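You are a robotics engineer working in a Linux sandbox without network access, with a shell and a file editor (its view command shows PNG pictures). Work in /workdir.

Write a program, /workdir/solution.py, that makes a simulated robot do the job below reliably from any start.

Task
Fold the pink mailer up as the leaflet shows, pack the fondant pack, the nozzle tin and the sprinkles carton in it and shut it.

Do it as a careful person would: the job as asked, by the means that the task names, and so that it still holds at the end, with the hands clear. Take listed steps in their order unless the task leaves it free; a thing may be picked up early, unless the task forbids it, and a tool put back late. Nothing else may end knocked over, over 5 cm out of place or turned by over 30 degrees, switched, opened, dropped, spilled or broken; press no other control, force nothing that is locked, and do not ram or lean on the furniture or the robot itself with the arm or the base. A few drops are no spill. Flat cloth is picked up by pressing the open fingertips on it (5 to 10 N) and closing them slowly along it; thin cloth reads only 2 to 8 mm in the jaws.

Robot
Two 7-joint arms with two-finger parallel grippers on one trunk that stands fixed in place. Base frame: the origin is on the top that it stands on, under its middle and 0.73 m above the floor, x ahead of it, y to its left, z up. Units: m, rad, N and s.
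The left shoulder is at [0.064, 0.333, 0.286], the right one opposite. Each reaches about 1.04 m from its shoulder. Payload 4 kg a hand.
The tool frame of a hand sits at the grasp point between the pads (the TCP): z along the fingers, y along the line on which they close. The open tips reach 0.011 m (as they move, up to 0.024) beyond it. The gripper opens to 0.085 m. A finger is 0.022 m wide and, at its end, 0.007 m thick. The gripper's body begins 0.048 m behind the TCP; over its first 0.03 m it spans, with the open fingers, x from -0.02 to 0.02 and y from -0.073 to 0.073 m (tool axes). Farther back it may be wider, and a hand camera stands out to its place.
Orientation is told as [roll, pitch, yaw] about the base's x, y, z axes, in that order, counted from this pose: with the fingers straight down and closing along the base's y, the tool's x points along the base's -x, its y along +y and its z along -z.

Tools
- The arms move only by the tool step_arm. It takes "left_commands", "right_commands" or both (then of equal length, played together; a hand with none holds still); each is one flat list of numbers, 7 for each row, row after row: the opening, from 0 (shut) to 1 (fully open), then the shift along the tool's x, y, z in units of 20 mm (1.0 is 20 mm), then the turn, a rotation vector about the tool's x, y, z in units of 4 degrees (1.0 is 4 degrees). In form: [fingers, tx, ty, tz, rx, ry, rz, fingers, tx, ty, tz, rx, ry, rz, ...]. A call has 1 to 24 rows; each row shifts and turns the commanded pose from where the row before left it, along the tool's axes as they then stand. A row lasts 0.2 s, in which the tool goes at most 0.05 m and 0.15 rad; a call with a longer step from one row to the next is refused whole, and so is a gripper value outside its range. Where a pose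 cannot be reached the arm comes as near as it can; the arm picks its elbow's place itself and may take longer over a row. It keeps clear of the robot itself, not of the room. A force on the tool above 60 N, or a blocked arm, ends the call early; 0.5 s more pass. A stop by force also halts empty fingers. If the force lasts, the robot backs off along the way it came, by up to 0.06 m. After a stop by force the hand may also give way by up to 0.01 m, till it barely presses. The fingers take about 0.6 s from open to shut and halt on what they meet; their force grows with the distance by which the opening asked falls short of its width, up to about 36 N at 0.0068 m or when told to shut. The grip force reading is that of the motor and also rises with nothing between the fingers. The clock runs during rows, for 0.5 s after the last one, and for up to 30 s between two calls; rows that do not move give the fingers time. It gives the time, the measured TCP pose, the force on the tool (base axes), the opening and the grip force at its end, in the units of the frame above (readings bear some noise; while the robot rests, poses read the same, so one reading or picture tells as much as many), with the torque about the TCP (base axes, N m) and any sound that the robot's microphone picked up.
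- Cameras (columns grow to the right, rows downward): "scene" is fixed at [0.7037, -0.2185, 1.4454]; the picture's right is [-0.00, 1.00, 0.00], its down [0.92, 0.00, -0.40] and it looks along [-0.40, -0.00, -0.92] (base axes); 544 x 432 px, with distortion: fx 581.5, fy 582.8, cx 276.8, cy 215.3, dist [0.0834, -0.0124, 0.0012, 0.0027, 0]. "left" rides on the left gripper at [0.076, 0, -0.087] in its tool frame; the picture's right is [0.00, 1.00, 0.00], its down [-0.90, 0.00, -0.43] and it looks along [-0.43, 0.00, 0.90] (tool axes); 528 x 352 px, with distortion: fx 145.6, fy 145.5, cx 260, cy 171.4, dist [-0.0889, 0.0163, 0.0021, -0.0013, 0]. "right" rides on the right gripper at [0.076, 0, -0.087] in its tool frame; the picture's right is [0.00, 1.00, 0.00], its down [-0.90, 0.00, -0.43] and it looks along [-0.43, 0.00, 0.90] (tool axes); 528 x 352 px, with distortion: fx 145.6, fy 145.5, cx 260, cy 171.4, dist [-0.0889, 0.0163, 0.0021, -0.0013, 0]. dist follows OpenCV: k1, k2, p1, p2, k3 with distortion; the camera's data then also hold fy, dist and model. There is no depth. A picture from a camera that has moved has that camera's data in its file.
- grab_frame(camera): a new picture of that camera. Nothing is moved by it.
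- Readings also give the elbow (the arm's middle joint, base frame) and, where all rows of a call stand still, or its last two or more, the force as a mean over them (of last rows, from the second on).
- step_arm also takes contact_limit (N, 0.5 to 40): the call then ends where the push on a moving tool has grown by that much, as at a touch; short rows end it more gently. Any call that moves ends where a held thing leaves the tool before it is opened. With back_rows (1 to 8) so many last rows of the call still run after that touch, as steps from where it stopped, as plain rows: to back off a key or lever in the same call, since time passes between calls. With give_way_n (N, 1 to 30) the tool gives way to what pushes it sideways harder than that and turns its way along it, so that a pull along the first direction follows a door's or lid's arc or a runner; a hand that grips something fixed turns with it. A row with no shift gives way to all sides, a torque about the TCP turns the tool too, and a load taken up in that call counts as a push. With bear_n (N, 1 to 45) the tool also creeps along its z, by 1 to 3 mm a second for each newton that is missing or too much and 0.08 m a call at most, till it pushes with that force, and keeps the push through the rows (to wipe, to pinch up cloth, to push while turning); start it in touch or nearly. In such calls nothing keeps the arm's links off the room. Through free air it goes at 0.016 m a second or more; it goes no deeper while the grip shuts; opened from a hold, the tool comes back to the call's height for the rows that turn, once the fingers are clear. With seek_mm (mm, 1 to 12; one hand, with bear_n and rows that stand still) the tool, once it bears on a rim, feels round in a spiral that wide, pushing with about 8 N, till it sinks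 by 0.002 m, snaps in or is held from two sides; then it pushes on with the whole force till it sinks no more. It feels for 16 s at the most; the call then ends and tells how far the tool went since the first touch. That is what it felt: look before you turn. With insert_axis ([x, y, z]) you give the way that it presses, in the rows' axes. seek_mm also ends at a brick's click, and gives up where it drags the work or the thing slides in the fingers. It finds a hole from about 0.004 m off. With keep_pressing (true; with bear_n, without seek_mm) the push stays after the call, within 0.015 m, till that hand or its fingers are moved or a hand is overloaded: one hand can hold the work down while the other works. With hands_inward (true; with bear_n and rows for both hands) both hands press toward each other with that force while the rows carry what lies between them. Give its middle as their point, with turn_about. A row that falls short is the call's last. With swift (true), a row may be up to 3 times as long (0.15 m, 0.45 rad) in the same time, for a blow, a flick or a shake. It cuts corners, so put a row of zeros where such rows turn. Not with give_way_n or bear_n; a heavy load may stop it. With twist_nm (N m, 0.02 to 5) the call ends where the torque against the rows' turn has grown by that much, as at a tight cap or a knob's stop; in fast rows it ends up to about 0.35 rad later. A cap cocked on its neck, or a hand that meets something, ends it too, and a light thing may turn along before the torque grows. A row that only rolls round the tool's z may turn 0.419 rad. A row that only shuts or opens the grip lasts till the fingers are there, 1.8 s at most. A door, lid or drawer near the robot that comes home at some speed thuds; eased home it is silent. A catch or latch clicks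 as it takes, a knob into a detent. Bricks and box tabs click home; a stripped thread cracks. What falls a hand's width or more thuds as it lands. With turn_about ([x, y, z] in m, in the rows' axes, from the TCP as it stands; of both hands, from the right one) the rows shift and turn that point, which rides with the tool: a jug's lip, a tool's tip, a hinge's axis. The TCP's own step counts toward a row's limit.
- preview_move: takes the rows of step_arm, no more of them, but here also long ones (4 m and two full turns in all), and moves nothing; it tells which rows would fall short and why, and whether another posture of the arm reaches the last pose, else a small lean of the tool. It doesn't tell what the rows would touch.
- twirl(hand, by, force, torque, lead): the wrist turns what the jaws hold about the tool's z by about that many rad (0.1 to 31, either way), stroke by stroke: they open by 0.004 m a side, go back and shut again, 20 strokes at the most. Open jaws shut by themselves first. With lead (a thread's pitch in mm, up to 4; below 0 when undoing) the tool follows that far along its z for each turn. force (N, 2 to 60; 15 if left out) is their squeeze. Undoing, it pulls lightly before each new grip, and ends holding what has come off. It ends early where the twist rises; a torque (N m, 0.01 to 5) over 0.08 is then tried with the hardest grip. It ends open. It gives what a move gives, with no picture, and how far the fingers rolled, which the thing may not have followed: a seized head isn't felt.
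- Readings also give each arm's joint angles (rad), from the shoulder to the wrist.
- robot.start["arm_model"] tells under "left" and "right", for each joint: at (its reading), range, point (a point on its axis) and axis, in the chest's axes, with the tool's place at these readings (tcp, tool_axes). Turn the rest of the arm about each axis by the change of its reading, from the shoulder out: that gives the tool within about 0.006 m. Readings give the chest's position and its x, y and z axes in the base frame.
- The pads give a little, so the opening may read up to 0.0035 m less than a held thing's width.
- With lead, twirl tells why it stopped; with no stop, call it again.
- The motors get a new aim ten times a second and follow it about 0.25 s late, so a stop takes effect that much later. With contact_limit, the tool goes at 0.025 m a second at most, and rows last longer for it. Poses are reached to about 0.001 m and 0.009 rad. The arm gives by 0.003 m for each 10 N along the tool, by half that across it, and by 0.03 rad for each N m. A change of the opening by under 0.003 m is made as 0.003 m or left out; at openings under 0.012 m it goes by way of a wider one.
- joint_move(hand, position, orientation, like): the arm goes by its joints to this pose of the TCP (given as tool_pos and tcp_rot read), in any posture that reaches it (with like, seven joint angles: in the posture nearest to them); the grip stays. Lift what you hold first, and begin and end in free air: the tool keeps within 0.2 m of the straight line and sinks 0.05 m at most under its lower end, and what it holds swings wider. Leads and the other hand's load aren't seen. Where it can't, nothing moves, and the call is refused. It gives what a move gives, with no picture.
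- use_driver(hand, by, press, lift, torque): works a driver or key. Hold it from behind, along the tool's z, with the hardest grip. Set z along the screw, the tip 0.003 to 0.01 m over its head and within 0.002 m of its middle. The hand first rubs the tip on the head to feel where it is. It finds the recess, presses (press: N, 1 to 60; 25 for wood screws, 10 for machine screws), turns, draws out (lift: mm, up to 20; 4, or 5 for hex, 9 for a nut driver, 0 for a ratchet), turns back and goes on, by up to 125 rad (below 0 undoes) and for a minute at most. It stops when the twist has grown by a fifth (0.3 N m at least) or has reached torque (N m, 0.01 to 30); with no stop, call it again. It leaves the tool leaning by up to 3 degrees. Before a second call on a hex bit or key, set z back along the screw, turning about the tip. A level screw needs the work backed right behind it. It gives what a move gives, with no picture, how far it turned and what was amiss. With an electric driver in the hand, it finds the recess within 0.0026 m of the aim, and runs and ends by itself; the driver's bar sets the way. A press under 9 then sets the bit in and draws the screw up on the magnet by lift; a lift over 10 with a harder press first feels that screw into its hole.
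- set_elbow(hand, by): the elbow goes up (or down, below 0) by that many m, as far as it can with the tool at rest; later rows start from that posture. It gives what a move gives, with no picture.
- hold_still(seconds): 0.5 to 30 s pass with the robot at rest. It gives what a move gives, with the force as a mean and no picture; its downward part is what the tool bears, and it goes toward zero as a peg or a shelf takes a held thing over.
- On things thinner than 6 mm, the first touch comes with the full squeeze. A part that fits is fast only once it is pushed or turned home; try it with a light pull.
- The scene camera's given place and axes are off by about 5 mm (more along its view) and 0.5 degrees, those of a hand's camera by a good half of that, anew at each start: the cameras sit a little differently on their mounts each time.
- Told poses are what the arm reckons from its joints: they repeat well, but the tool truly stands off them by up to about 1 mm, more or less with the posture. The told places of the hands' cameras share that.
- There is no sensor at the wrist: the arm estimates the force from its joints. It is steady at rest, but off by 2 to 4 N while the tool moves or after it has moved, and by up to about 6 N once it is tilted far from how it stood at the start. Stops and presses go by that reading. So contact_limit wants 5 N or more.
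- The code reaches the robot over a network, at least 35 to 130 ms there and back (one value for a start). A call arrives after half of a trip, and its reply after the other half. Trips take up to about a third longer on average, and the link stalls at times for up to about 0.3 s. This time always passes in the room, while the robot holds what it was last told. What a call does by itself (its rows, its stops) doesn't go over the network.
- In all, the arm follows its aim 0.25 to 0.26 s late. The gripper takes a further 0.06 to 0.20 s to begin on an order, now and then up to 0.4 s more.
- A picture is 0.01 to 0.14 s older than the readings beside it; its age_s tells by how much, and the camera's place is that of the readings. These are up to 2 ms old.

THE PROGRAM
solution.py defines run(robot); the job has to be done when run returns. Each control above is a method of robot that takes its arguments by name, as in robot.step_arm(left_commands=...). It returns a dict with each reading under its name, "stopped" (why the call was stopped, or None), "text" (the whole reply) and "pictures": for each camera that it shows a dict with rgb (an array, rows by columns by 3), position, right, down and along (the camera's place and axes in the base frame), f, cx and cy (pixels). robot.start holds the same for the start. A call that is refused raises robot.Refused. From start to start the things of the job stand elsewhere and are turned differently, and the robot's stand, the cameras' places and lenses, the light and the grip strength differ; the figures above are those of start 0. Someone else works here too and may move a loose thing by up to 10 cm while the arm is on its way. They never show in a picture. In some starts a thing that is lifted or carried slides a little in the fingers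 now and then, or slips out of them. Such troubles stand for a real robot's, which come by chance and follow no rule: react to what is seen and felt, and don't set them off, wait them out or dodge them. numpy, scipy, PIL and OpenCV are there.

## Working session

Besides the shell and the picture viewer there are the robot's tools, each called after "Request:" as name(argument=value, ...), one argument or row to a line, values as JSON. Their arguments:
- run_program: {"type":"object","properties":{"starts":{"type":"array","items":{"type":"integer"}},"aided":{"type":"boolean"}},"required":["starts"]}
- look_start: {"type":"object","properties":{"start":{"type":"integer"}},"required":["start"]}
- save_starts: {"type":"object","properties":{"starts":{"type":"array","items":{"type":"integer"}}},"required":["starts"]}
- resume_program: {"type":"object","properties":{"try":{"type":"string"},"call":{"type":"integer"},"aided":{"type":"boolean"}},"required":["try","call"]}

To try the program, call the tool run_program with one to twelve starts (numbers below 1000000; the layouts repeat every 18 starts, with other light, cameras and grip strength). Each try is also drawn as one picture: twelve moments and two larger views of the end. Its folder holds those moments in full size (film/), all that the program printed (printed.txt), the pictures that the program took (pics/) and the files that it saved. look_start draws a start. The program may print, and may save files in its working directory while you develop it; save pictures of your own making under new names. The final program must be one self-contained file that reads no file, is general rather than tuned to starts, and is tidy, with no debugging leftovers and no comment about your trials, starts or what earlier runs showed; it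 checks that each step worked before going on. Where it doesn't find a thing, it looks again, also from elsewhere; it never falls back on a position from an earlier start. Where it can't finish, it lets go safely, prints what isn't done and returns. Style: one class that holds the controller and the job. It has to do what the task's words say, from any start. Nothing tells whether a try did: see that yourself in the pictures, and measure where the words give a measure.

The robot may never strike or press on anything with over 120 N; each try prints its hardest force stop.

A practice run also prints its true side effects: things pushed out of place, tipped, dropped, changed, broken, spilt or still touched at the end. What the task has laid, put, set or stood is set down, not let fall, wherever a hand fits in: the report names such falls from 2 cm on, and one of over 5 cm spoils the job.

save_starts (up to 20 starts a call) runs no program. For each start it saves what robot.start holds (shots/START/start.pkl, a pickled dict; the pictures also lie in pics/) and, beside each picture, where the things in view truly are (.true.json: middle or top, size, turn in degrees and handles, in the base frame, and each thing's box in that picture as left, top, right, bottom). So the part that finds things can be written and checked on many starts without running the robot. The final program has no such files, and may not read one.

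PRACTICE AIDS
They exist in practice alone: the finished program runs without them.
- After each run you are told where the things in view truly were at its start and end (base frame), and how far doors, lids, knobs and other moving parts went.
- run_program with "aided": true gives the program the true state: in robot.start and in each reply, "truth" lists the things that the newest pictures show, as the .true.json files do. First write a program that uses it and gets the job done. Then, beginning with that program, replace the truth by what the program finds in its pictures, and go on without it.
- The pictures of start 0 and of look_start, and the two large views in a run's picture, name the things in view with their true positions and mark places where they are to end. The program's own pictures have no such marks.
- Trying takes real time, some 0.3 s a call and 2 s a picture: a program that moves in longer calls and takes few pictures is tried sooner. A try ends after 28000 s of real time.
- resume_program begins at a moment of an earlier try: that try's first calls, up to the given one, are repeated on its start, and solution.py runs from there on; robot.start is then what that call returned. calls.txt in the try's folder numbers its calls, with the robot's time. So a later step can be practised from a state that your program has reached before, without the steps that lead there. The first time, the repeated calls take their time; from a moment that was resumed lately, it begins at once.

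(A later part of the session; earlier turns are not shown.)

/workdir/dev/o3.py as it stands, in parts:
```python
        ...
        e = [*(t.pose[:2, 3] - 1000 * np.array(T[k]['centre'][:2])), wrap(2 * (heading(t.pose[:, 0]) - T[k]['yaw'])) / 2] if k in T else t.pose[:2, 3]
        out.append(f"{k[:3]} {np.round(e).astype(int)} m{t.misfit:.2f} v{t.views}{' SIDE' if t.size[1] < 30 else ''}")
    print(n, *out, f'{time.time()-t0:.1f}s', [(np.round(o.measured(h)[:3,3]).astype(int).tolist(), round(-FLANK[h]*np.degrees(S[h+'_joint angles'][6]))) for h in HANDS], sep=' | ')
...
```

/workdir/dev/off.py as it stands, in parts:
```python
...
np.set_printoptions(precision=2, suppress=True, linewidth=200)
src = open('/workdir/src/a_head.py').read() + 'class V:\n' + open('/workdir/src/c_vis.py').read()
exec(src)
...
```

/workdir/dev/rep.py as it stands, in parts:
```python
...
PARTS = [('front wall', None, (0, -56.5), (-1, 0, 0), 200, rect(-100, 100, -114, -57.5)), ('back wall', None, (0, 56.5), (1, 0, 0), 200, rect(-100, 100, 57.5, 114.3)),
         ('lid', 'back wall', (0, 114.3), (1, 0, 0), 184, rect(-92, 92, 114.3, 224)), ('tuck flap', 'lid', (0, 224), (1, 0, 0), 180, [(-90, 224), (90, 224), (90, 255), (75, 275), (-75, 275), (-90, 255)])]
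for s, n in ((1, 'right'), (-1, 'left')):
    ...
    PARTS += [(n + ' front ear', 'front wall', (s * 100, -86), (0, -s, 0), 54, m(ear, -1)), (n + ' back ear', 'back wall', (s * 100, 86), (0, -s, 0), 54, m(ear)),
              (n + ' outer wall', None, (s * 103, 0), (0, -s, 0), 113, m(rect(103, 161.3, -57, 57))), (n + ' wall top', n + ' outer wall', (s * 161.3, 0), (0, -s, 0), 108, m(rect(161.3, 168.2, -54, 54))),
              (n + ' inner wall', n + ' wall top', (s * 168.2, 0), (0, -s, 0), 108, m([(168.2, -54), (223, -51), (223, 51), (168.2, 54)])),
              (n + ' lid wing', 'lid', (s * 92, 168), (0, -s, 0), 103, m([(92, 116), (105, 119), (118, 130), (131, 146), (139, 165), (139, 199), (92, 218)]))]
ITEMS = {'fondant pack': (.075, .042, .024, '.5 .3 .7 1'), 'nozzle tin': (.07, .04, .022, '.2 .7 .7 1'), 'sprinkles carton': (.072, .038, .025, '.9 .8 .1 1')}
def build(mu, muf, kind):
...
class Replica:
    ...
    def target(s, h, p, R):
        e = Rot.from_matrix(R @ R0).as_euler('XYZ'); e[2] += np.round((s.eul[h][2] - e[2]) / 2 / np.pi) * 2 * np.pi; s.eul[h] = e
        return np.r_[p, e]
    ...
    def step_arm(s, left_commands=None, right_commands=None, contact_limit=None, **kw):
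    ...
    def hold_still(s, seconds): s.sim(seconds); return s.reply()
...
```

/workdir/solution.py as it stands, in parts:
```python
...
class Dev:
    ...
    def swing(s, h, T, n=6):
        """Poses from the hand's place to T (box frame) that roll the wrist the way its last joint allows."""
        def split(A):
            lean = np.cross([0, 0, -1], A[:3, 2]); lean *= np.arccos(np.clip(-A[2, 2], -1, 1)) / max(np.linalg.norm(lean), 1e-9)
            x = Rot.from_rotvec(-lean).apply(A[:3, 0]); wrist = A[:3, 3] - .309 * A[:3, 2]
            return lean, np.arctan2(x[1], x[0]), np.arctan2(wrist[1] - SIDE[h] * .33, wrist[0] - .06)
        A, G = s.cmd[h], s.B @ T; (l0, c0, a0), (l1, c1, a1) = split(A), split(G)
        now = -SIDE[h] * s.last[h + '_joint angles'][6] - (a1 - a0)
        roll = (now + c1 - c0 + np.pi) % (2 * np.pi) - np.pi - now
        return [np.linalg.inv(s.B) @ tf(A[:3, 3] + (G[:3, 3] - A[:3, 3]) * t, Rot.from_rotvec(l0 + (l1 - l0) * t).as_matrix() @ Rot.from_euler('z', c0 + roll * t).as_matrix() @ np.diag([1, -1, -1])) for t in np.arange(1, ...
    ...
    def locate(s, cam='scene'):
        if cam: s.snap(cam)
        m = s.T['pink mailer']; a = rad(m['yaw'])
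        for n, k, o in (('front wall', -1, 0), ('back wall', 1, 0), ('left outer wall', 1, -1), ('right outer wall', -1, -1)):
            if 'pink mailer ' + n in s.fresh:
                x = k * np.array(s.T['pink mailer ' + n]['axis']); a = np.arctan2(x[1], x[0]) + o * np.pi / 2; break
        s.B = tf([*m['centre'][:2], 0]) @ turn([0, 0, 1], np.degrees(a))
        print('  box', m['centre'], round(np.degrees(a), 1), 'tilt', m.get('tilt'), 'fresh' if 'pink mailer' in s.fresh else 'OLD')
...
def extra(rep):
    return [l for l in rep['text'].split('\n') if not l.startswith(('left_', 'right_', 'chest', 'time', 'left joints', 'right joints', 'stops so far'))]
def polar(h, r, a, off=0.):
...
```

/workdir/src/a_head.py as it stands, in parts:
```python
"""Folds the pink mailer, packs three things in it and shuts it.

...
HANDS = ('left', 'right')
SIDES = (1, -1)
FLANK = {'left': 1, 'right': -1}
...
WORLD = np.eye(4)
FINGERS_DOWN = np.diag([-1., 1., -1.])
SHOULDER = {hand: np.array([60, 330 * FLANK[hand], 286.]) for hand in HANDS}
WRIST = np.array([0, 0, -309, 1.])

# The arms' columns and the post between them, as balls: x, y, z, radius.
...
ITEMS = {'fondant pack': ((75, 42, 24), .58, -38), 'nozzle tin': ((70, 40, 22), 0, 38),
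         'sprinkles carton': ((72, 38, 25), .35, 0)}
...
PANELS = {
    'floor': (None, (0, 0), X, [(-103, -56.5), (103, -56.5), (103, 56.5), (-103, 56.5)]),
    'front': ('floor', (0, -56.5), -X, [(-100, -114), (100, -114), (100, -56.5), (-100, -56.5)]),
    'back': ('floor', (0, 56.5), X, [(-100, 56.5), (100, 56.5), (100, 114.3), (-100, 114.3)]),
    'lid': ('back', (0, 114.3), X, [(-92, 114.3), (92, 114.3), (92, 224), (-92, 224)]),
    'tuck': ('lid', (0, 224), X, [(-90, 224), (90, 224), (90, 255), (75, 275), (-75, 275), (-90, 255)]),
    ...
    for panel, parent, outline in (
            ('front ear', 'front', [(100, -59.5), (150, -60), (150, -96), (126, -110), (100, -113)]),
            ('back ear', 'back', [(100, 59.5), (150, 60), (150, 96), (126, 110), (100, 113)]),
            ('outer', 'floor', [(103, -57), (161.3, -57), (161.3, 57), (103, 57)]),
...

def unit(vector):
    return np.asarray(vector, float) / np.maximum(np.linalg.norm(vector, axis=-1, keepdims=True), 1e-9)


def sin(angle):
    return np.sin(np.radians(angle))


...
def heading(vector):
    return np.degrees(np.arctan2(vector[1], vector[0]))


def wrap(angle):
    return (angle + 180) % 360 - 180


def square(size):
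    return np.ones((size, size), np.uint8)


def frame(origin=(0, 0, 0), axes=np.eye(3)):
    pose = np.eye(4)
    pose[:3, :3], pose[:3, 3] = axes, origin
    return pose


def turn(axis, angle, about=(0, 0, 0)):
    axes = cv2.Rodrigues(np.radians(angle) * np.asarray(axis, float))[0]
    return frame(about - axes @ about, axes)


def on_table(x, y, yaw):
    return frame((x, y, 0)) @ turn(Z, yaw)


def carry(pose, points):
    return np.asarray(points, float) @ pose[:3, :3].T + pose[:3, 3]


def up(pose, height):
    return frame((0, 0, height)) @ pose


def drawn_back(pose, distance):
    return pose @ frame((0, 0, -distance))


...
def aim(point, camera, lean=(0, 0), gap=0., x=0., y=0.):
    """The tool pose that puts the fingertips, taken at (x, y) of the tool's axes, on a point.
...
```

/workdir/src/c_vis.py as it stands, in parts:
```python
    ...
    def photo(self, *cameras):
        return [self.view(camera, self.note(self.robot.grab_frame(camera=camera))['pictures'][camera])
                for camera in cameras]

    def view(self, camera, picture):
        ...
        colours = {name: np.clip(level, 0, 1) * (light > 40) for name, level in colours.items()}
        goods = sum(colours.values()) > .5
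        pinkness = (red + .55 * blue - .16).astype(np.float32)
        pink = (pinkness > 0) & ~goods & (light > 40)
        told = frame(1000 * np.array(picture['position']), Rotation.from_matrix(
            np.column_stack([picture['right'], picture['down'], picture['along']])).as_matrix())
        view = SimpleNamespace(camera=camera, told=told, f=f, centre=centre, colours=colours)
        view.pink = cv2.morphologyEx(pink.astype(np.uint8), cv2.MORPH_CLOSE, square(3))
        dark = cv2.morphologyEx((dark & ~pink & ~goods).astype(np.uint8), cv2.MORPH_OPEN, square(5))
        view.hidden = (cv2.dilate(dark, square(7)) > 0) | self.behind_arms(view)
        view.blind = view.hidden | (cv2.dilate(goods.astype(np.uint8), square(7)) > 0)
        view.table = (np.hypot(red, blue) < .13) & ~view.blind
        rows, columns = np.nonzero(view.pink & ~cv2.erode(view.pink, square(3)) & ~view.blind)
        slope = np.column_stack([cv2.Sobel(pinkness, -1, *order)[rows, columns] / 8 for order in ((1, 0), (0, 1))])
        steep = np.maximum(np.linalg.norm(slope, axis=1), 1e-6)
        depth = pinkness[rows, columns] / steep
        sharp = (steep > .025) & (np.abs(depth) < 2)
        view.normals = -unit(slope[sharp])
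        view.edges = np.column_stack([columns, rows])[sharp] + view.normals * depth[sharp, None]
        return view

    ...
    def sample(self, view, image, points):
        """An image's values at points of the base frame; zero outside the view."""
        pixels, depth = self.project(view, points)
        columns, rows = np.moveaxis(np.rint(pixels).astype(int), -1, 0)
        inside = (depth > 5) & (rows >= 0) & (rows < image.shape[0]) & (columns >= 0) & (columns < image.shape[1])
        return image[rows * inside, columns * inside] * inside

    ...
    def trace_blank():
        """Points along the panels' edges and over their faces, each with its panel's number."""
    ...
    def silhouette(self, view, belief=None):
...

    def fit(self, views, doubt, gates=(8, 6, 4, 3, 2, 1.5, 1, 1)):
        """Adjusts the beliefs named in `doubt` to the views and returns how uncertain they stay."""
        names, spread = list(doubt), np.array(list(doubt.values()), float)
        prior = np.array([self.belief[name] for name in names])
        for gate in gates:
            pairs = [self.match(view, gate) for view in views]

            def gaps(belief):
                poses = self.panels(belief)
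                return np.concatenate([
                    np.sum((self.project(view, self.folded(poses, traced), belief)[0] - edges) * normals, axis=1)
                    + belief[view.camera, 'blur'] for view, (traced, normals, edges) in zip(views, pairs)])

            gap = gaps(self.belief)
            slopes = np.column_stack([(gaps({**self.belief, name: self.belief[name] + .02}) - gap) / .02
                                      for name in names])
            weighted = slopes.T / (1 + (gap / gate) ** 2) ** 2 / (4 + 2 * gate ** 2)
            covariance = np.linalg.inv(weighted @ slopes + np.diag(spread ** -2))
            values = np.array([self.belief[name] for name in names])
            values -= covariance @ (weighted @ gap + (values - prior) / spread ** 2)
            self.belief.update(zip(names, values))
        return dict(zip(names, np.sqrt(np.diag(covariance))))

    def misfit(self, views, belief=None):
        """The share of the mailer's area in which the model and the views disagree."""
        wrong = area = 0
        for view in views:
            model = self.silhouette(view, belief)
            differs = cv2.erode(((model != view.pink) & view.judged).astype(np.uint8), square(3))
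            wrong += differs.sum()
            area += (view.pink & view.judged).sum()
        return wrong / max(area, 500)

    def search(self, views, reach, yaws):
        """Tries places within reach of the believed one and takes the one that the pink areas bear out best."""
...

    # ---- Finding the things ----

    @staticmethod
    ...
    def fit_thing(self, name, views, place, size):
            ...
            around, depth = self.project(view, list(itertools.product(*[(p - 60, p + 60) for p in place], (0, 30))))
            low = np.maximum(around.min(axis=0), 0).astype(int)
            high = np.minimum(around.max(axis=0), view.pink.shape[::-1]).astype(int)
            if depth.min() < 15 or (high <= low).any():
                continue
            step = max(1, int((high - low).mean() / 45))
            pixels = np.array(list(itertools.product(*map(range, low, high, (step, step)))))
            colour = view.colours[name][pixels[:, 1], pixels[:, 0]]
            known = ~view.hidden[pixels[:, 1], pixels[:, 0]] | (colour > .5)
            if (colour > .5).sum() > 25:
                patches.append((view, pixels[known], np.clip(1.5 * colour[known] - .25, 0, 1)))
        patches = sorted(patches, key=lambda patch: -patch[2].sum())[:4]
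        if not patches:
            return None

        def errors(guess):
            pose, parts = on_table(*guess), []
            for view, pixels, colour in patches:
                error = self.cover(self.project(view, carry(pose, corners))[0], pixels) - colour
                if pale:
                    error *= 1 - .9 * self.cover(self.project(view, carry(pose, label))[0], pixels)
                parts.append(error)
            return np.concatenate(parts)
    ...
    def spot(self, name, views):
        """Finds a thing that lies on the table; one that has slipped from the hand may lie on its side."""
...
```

```bash
cd /workdir; cat > src/b_ctl.py <<'E'
class MailerJob:
    """Steers the two arms, finds the things in the pictures and does the job."""

    def __init__(self, robot):
        self.robot, self.last, self.clicks = robot, {}, 0
        self.note(robot.start)
        self.target = {hand: self.measured(hand) for hand in HANDS}
        self.gap = {hand: min(85, self.opening(hand)) for hand in HANDS}
        self.edge_points, self.face_points = self.trace_blank()
        self.white = {camera: np.zeros(2) for camera in CAMERAS}
        self.belief = dict.fromkeys(['x', 'y', 'yaw', *PANELS, *itertools.product(CAMERAS, (*range(6), 'blur'))], 0.)
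        self.expected = {}
        self.things, self.slipped, self.packed, self.held = {}, set(), [], None
        self.overview, self.plan, self.room = [], None, 450

    # ---- Readings ----

    def note(self, reply):
        self.last.update(reply)
        self.clicks += reply.get('text', '').count('click')
        return reply

    def measured(self, hand):
        axes = Rotation.from_euler('xyz', self.last[hand + '_tcp_rot']).as_matrix() @ FINGERS_DOWN
        return frame(1000 * np.array(self.last[hand + '_tool_pos']), axes)

    def opening(self, hand):
        return 1000 * self.last[hand + '_opening']

    def push(self, hand):
        """The force with which a hand presses down."""
        return self.last[hand + '_ft_force'][2]

    # ---- Moves ----

    @staticmethod
    def rows(start, marks):
        numbers = []
        for pose, gap in marks:
            step, start = np.linalg.inv(start) @ pose, pose
            numbers += [gap / 85, *step[:3, 3] / 20, *Rotation.from_matrix(step[:3, :3]).as_rotvec(degrees=True) / 4]
        return [float(number) for number in numbers]

    def send(self, marks, **options):
        """Runs each hand's rows, given as (pose, gap). Returns whether they ran to the end without a touch."""
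        while all(marks.values()):
            reply = self.note(self.robot.step_arm(**options, **{
                hand + '_commands': self.rows(self.target[hand], rows[:24]) for hand, rows in marks.items()}))
            stop = reply['stopped'] or ('a pose is out of reach' if 'out of reach' in reply['text'] else '')
            row = re.search(r'row (\d+)', stop)
            done = int(row[1]) if row else 24
            for hand, rows in marks.items():
                self.target[hand], self.gap[hand] = rows[:done][-1]
                if stop:
                    self.target[hand] = self.measured(hand)
            if 'held thing' in stop and not self.held:
                self.play({hand: [rows[:done][-1]] for hand, rows in marks.items()}, base=WORLD)
            elif stop and 'contact_limit' in options and 'held thing' not in stop:
                return False
            elif stop:
                raise RuntimeError(stop)
            marks = {hand: rows[done:] for hand, rows in marks.items()}
        return True

    def play(self, ways, speed=200, spin=37, base=None, **options):
        """Moves hands in step through poses of the mailer's frame, each given alone or as (pose, gap)."""
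        base = self.box if base is None else base
        marks = {hand: [(self.target[hand], self.gap[hand])] for hand in ways}
        for steps in itertools.zip_longest(*ways.values()):
            legs = {}
            for hand, step in zip(ways, steps):
                start, gap = marks[hand][-1]
                pose, gap = step if isinstance(step, tuple) else (step, gap)
                end = start if pose is None else base @ pose
                rotation = Rotation.from_matrix(start[:3, :3].T @ end[:3, :3]).as_rotvec(degrees=True)
                legs[hand] = (start, end[:3, 3] - start[:3, 3], rotation, gap)
            seconds = max(max(np.linalg.norm(shift) / speed, np.linalg.norm(rotation) / spin)
                          for _, shift, rotation, _ in legs.values())
            count = int(seconds / .2 - 1e-6) + 1
            for hand, (start, shift, rotation, gap) in legs.items():
                marks[hand] += [(frame(shift * share) @ start @ turn(rotation, share), gap)
                                for share in np.arange(1, count + 1) / count]
        return self.send({hand: rows[1:] for hand, rows in marks.items()}, **options)

    def move(self, hand, *steps, **options):
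        return self.play({hand: steps}, **options)

    def grip(self, gaps):
        changes = {hand: [(self.target[hand], gap)] for hand, gap in gaps.items() if gap != self.gap[hand]}
        if changes:
            self.send(changes)

    def pinch(self, *hands):
        self.grip(dict.fromkeys(hands, 0))
        if not all(.7 < self.opening(hand) < 9 for hand in hands):
            raise RuntimeError('the fingers missed the card')

    def wait(self, seconds):
        self.note(self.robot.hold_still(seconds=seconds))

    @staticmethod
    def posture(hand, pose):
        """A pose's roll about the vertical, its lean in the rolled axes and the bearing of its wrist."""
        axis = np.cross(-Z, pose[:3, 2])
        lean = unit(axis) * np.degrees(np.arctan2(np.linalg.norm(axis), -pose[2, 2]))
        roll = heading((turn(lean, -1) @ pose)[:, 0])
        return roll, carry(turn(Z, -roll), lean), heading((pose @ WRIST)[:3] - SHOULDER[hand])

    def route(self, hand, goal, start=None, count=8):
        """Poses on to a goal that roll the way the last joint allows and keep the wrist off the shoulder."""
        now = start is None
        start = self.target[hand] if now else start
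        (roll, lean, bearing), (end_roll, end_lean, end_bearing) = self.posture(hand, start), self.posture(hand, goal)
        twist = wrap(roll - bearing)
        if now:
            joint = -FLANK[hand] * np.degrees(self.last[hand + '_joint angles'][6])
            twist = joint + wrap(twist - joint)
        rolled = wrap(end_roll - end_bearing) - twist + wrap(end_bearing - bearing)
        poses = []
        for share in np.arange(1, count) / count:
            pose = (frame((1 - share) * start[:3, 3] + share * goal[:3, 3]) @ turn(Z, roll + share * rolled)
                    @ turn((1 - share) * lean + share * end_lean, 1) @ turn(X, 180))
            arm = (pose @ WRIST)[:3] - SHOULDER[hand]
            lack = np.sqrt(max(0, NEAREST_WRIST ** 2 - arm[2] ** 2)) - np.hypot(*arm[:2])
            poses.append(frame(max(0, lack) * unit(arm * (1, 1, 0))) @ pose)
        return poses + [goal]

    def travel(self, goals, base=None):
        base = self.box if base is None else base
        goals = {hand: base @ goal for hand, goal in goals.items()}
        far = {hand: goal for hand, goal in goals.items() if np.abs(goal - self.target[hand]).max() > 1e-3}
        if far:
            self.play({hand: self.route(hand, goal) for hand, goal in far.items()}, 240, 42, WORLD)

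    def lift(self, hand, height):
        self.move(hand, up(self.target[hand], height), base=WORLD)

    @staticmethod
    def aside(hand):
        return aim((330, 300 * FLANK[hand], 200), 90 * FLANK[hand])

    def rest(self, *hands):
        self.travel({hand: self.aside(hand) for hand in hands or HANDS}, WORLD)

    def withdraw(self):
        """Sets down what is held, lets go of the card and takes both hands out of the way."""
        if self.held:
            self.let_down()
        for hand in HANDS:
            self.target[hand] = self.measured(hand)
        self.grip({hand: max(self.gap[hand], 30) for hand in HANDS})
        for hand in HANDS:
            if self.target[hand][2, 3] < 190:
                try:
                    self.move(hand, drawn_back(self.target[hand], 45), base=WORLD, speed=80)
                except RuntimeError as trouble:
                    print(f'The {hand} hand cannot draw straight back: {trouble}')
                self.travel({hand: up(self.target[hand], max(0, 150 - self.target[hand][2, 3]))}, WORLD)
        self.rest()

E
python3 - <<'E'
h=open('/workdir/src/a_head.py').read()
h=h.replace("SIDES = (1, -1)","CAMERAS = (*HANDS, 'scene')\nSIDES = (1, -1)").replace("WRIST = np.array([0, 0, -309, 1.])","WRIST = np.array([0, 0, -309, 1.])\nNEAREST_WRIST = 256")
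open('/workdir/src/a_head.py','w').write(h)
v=open('/workdir/src/c_vis.py').read()
v=v.replace('''    def fit(self, views, doubt, gates=(8, 6, 4, 3, 2, 1.5, 1, 1)):
        """Adjusts the beliefs named in `doubt` to the views and returns how uncertain they stay."""
        names, spread = list(doubt), np.array(list(doubt.values()), float)
        prior = np.array([self.belief[name] for name in names])
        for gate in gates:''','''    def fit(self, views, play, priors=()):
        """Adjusts the mailer's place, by about `play`, and its folds to the views; returns the place's doubt."""
        priors = {'x': (self.belief['x'], play), 'y': (self.belief['y'], play), 'yaw': (self.belief['yaw'], play / 2),
                  **self.expected, **dict(priors)}
        names, (prior, spread) = list(priors), np.array(list(priors.values()), float).T
        for gate in (6, 4, 3, 2, 1.5, 1, 1):''')
v=v.replace("        return dict(zip(names, np.sqrt(np.diag(covariance))))","        return np.sqrt(np.diag(covariance)[:3] @ (1, 1, 3))")
v=v.replace('''            differs = cv2.erode(((model != view.pink) & view.judged).astype(np.uint8), square(3))
            wrong += differs.sum()
            area += (view.pink & view.judged).sum()
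        return wrong / max(area, 500)''','''            touched = np.zeros(view.patches.max() + 1, np.uint8)
            touched[view.patches[self.silhouette(view) > 0]] = 1
            pink = touched[view.patches] & view.pink
            wrong += cv2.erode((model != pink) * np.uint8(~view.blind), square(3)).sum()
            area += (pink * ~view.blind).sum()
        return wrong / max(area, 500)''')
v=v.replace("        dark = cv2.morphologyEx((dark & ~pink","        view.patches = cv2.connectedComponents(cv2.dilate(view.pink, square(5)))[1]\n        dark = cv2.morphologyEx((dark & ~pink")
v=v.replace("        view.table = (np.hypot(red, blue) < .13) & ~view.blind\n","        view.ground = np.where(floor, -1, 1) * ~view.blind\n")
v=v.replace('''            known = ~view.hidden[pixels[:, 1], pixels[:, 0]] | (colour > .5)
            if (colour > .5).sum() > 25:
                patches.append((view, pixels[known], np.clip(1.5 * colour[known] - .25, 0, 1)))
        patches = sorted(patches, key=lambda patch: -patch[2].sum())[:4]
        if not patches:
            return None
''','''            known = ~(view.hidden | (view.pink > 0))[pixels[:, 1], pixels[:, 0]] | (colour > .5)
            patches.append((view, pixels[known], np.clip(1.5 * colour[known] - .25, 0, 1), known.mean() / depth.mean()))
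        patches = [patch[:3] for patch in sorted(patches, key=lambda patch: -patch[3])[:4]]
        if sum(patch[2].sum() for patch in patches) < 60:
            return None
''')
v=v.replace('''    # ---- Finding the things ----
''','''    def locate(self, views):
        """Fits the mailer to views, and searches further off if it does not match where it was."""
        before = dict(self.belief)
        doubt, error = self.fit(views, 6), self.misfit(views)
        if error > .04:
            near, self.belief = self.belief, before
            self.search(views, 130, before['yaw'] + np.arange(-48, 49, 6))
            far_doubt, far_error = self.fit(views, 12), self.misfit(views)
            if far_error < .8 * error:
                return far_doubt, far_error
            self.belief = near
        return doubt, error

    def look(self, cameras=HANDS):
        """Finds the mailer anew. Returns the views and how far its floor's corners are from where they were."""
        before, views = dict(self.belief), self.photo(*cameras)
        corners = carry(self.box, FLOOR_CORNERS)
        doubt, error = self.locate(views)
        if doubt > 1.3 or error > .04:
            self.belief = before
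            views += self.photo(*(camera for camera in CAMERAS if camera not in cameras))
            doubt, error = self.locate(views)
        if doubt > 4 or error > .25:
            raise RuntimeError('the mailer cannot be made out')
        return views, np.linalg.norm(carry(self.box, FLOOR_CORNERS) - corners, axis=1).max()

    def expect(self, angles, spread=4):
        for name, angle in angles.items():
            self.belief[name], self.expected[name] = angle, (angle, spread)

    def gauge(self, name, views, angles):
        """Tries angles for a fold and keeps the one that suits the views clearly better than the believed one."""
        errors = [self.misfit(views, {**self.belief, name: angle}) for angle in angles]
        if min(errors) < .8 * self.misfit(views) - .002:
            self.expect({name: angles[np.argmin(errors)]}, 6)
            self.fit(views, 6)
        return self.belief[name]

    def confirm(self, name, angle, least):
        """Checks in new pictures that a fold, which should rest at about an angle, has reached at least another."""
        self.expect({name: angle}, 7)
        views = self.look(CAMERAS)[0]
        if self.gauge(name, views, range(0, least, 8)) < least:
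            raise RuntimeError(f'the fold {name} rests at {self.belief[name]:.0f} degrees')
        self.expect({name: self.belief[name]})

    # ---- Finding the things ----
''')
open('/workdir/src/c_vis.py','w').write(v)
h=open('/workdir/src/a_head.py').read()
h=h.replace('''

def unit(vector)''','''FLOOR_CORNERS = [(*corner, 0) for corner in PANELS['floor'][3]]

# Where the mailer lies for each stage (x, y, yaw), by whether its lid points toward the robot or away from it.
PLANS = {
    'toward': dict(drag=(290, 0), flat=(305, 0, 90), first=(315, -70, 110), second=(285, 20, 90), shut=(285, 20, 90)),
    'away': dict(drag=(315, 0), flat=(335, 0, -90), first=(355, 30, -90), second=(365, -30, -90), shut=(355, 0, -90)),
}


def unit(vector)''',1)
open('/workdir/src/a_head.py','w').write(h)
E
cat > src/d_pack.py <<'E'
    # ---- Looking round ----

    def survey(self):
        """Finds the blank and the things. Views from several sides also give the errors of the cameras' mounts."""
        views = [self.view(camera, picture) for camera, picture in self.robot.start['pictures'].items()]
        self.grip(dict.fromkeys(HANDS, 85))
        for x, y, z, camera, lean in ((330, 230, 220, -90, 0), (300, 190, 200, 0, 15), (290, 120, 150, 90, 0)):
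            self.travel({hand: aim((x, y * side, z), camera * side, (lean, 0)) for hand, side in FLANK.items()}, WORLD)
            views += self.photo(*HANDS)
        self.rest()
        views += self.photo(*CAMERAS)
        self.belief.update(x=250, y=0)
        self.search(views, 330, np.arange(-180, 180, 6))
        mounts = {(camera, part): (0, spread * (1.7 if camera == 'scene' else 1)) for camera in CAMERAS
                  for part, spread in zip((*range(6), 'blur'), (2, 2, 2.5, .2, .2, .2, .3))}
        self.fit(views, 20, mounts)
        if self.misfit(views[-3:]) > .1:
            raise RuntimeError('the flat mailer is not found')
        self.overview = views
        self.plan = PLANS['toward' if sin(self.belief['yaw']) > 0 else 'away']
        self.room = 450 if self.over_table([(x, y, 0) for x in (440, 480) for y in (-200, 0, 200)]) else 700
        for name in ITEMS:
            self.find(name, views)

    def over_table(self, points):
        return all(sum(self.sample(view, view.ground, np.array(points) * (1, 1, 0)) for view in self.overview) > 0)

    def find(self, name, views):
        """Finds a thing in views; where they do not show it, the hands look from further places."""
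        stations = [(hand, aim((x, y * side, 220), camera * side, (lean, 0)))
                    for x, y, camera, lean in ((280, 130, 20, 15), (270, 500, 30, 15), (330, 300, -60, 0))
                    for hand, side in FLANK.items()]
        thing = self.spot(name, views)
        while not thing and stations:
            hand, pose = stations.pop(0)
            self.travel({hand: pose}, WORLD)
            views = views + self.photo(hand, 'scene')
            thing = self.spot(name, views)
            self.rest(hand)
        if not thing:
            raise RuntimeError(f'the {name} is not found')
        self.things[name] = thing

E
cat > src/build.sh <<'E'
#!/bin/bash
# usage: build.sh [dev tail files...]
cd /workdir
cat src/[a-z]_*.py > solution.py
for f in "$@"; do cat $f >> solution.py; done
python3 -m py_compile solution.py && python3 -m pyflakes solution.py 2>/dev/null; wc -l solution.py
E
chmod +x src/build.sh
cat > dev/tail.py <<'E'


import pickle, time
np.set_printoptions(precision=1, suppress=True, linewidth=220)
TRUE = {'front': 'front wall', 'back': 'back wall', 'lid': 'lid', 'tuck': 'tuck flap'}
for k, s in ((1, 'right'), (-1, 'left')):
    TRUE.update({(a, k): f'{s} {b}' for a, b in (('front ear', 'front ear'), ('back ear', 'back ear'), ('outer', 'outer wall'), ('rim', 'wall top'), ('inner', 'inner wall'), ('wing', 'lid wing'))})
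short = lambda n: n if isinstance(n, str) else ''.join(w[:2] for w in n[0].split()) + '+-'[n[1] < 0]
class Dev(MailerJob):
    def __init__(s, robot):
        s.T = {}; s.fresh = set(); s.dump = []; s.shots = 0; super().__init__(robot)
    def note(s, rep):
        for t in rep.get('truth') or []: s.T[t['name']] = t; s.fresh.add(t['name'])
        ex = [l for l in rep.get('text', '').split('\n') if l and not l.startswith(('left_', 'right_', 'chest', 'time', 'left joints', 'right joints', 'stops so far'))]
        if ex and not rep.get('pictures'): print('   ~', f"t{rep.get('time', 0):.0f}", str(ex)[:230])
        return super().note(rep)
    def view(s, camera, picture):
        v = super().view(camera, picture); s.shots += 1; v.n = s.shots
        if s.keep:
            pickle.dump(dict(camera=camera, picture={**picture, 'rgb': cv2.imencode('.png', np.asarray(picture['rgb'], np.uint8))[1]}, last={k: x for k, x in s.last.items() if k not in ('pictures', 'truth')}, T=s.T, belief=s.belief, expected=s.expected, white=s.white), open(f'view{s.shots:03d}.pkl', 'wb'))
        return v
    keep = True
    def true_pose(s):
        m = s.T['pink mailer']; a = m['yaw']
        for n, k, o in (('front wall', -1, 0), ('back wall', 1, 0), ('left outer wall', 1, -90), ('right outer wall', -1, -90)):
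            t = s.T.get('pink mailer ' + n)
            if t and 'pink mailer ' + n in s.fresh: b = heading(k * np.array(t['axis'])) + o; a = a + np.clip(wrap(b - a), -.5, .5) if abs(wrap(b - a)) < 3 else b; break
        return np.array([1000 * m['centre'][0], 1000 * m['centre'][1], a])
    def report(s, tag):
        b = np.array([s.belief[k] for k in ('x', 'y', 'yaw')]); out = f"{tag} t{s.last['time']:.0f} v{s.shots} at{b}"
        if s.T:
            e = b - s.true_pose(); e[2] = wrap(e[2]); out += f" err{e}{'' if 'pink mailer' in s.fresh else 'OLD'}"
            for n, k in TRUE.items():
                if 'pink mailer ' + k in s.fresh:
                    t = s.T['pink mailer ' + k]['now']; key = (round(t / 3), round(s.belief[n] / 3))
                    if s.said.get(n, (0, 0)) != key: out += f" {short(n)}={t:.0f}/{s.belief[n]:.0f}"
                    s.said[n] = key
        s.fresh = set(); print(out)
    said = {}
    def thing_errors(s):
        for n, t in s.things.items():
            if n in s.T:
                T = s.T[n]; print('  ', n, (1000 * np.array(T['centre'])).round(), T['yaw'], 'err', np.array([*(t.pose[:2, 3] - 1000 * np.array(T['centre'][:2])), wrap(2 * (heading(t.pose[:, 0]) - T['yaw'])) / 2]), f'm{t.misfit:.2f}')
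    def q(s, h, tag=''): print('  q', tag, h, np.degrees(s.last[h + '_joint angles']).round(), 'elbow', (1000 * np.array(s.last[h + '_elbow'])).round())
E
cat > dev/p1.py <<'E'
def run(robot):
    d = Dev(robot); t = time.time(); d.survey(); d.report('survey'); d.thing_errors(); print(d.room, np.array([[d.belief[c, i] for i in (*range(6), 'blur')] for c in CAMERAS]).round(2).tolist(), time.time() - t)
    if sin(d.belief['yaw']) > 0: return
    def lid(t): return frame((0, 55.2, 59.3)) @ turn(X, t)
    flap = lambda t, b: lid(t) @ turn(X, b, np.array((0, 0, 109.7))) @ frame((0, 0, 109.7))
    S = lambda b, y, u=68, t=56: on_table(380, y, -90) @ flap(t, b) @ frame((u + 24, 0, 30), np.array([[0, 0, -1], [0, -1, 0], [-1, 0, 0.]]))
    h = 'right'; d.travel({h: aim((340, -260, 220), 0)}, WORLD); d.q(h)
    d.move(h, S(0, -130), base=WORLD); d.q(h, 'y-130')
    d.note(robot.set_elbow(hand=h, by=-.08)); d.q(h, 'swung'); e = d.last['right_elbow']
    if e[0] > .36: return
    for y in (-90, -45, 0):
        d.move(h, S(0, y), base=WORLD); d.q(h, y)
        if d.last['right_elbow'][0] > .4: return
    for b in (30, 60, 90, 116):
        d.move(h, S(b, 0), base=WORLD); d.q(h, b)
        if d.last['right_elbow'][0] > .4: return
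E
src/build.sh dev/tail.py dev/p1.py
```

```text
738 solution.py
```

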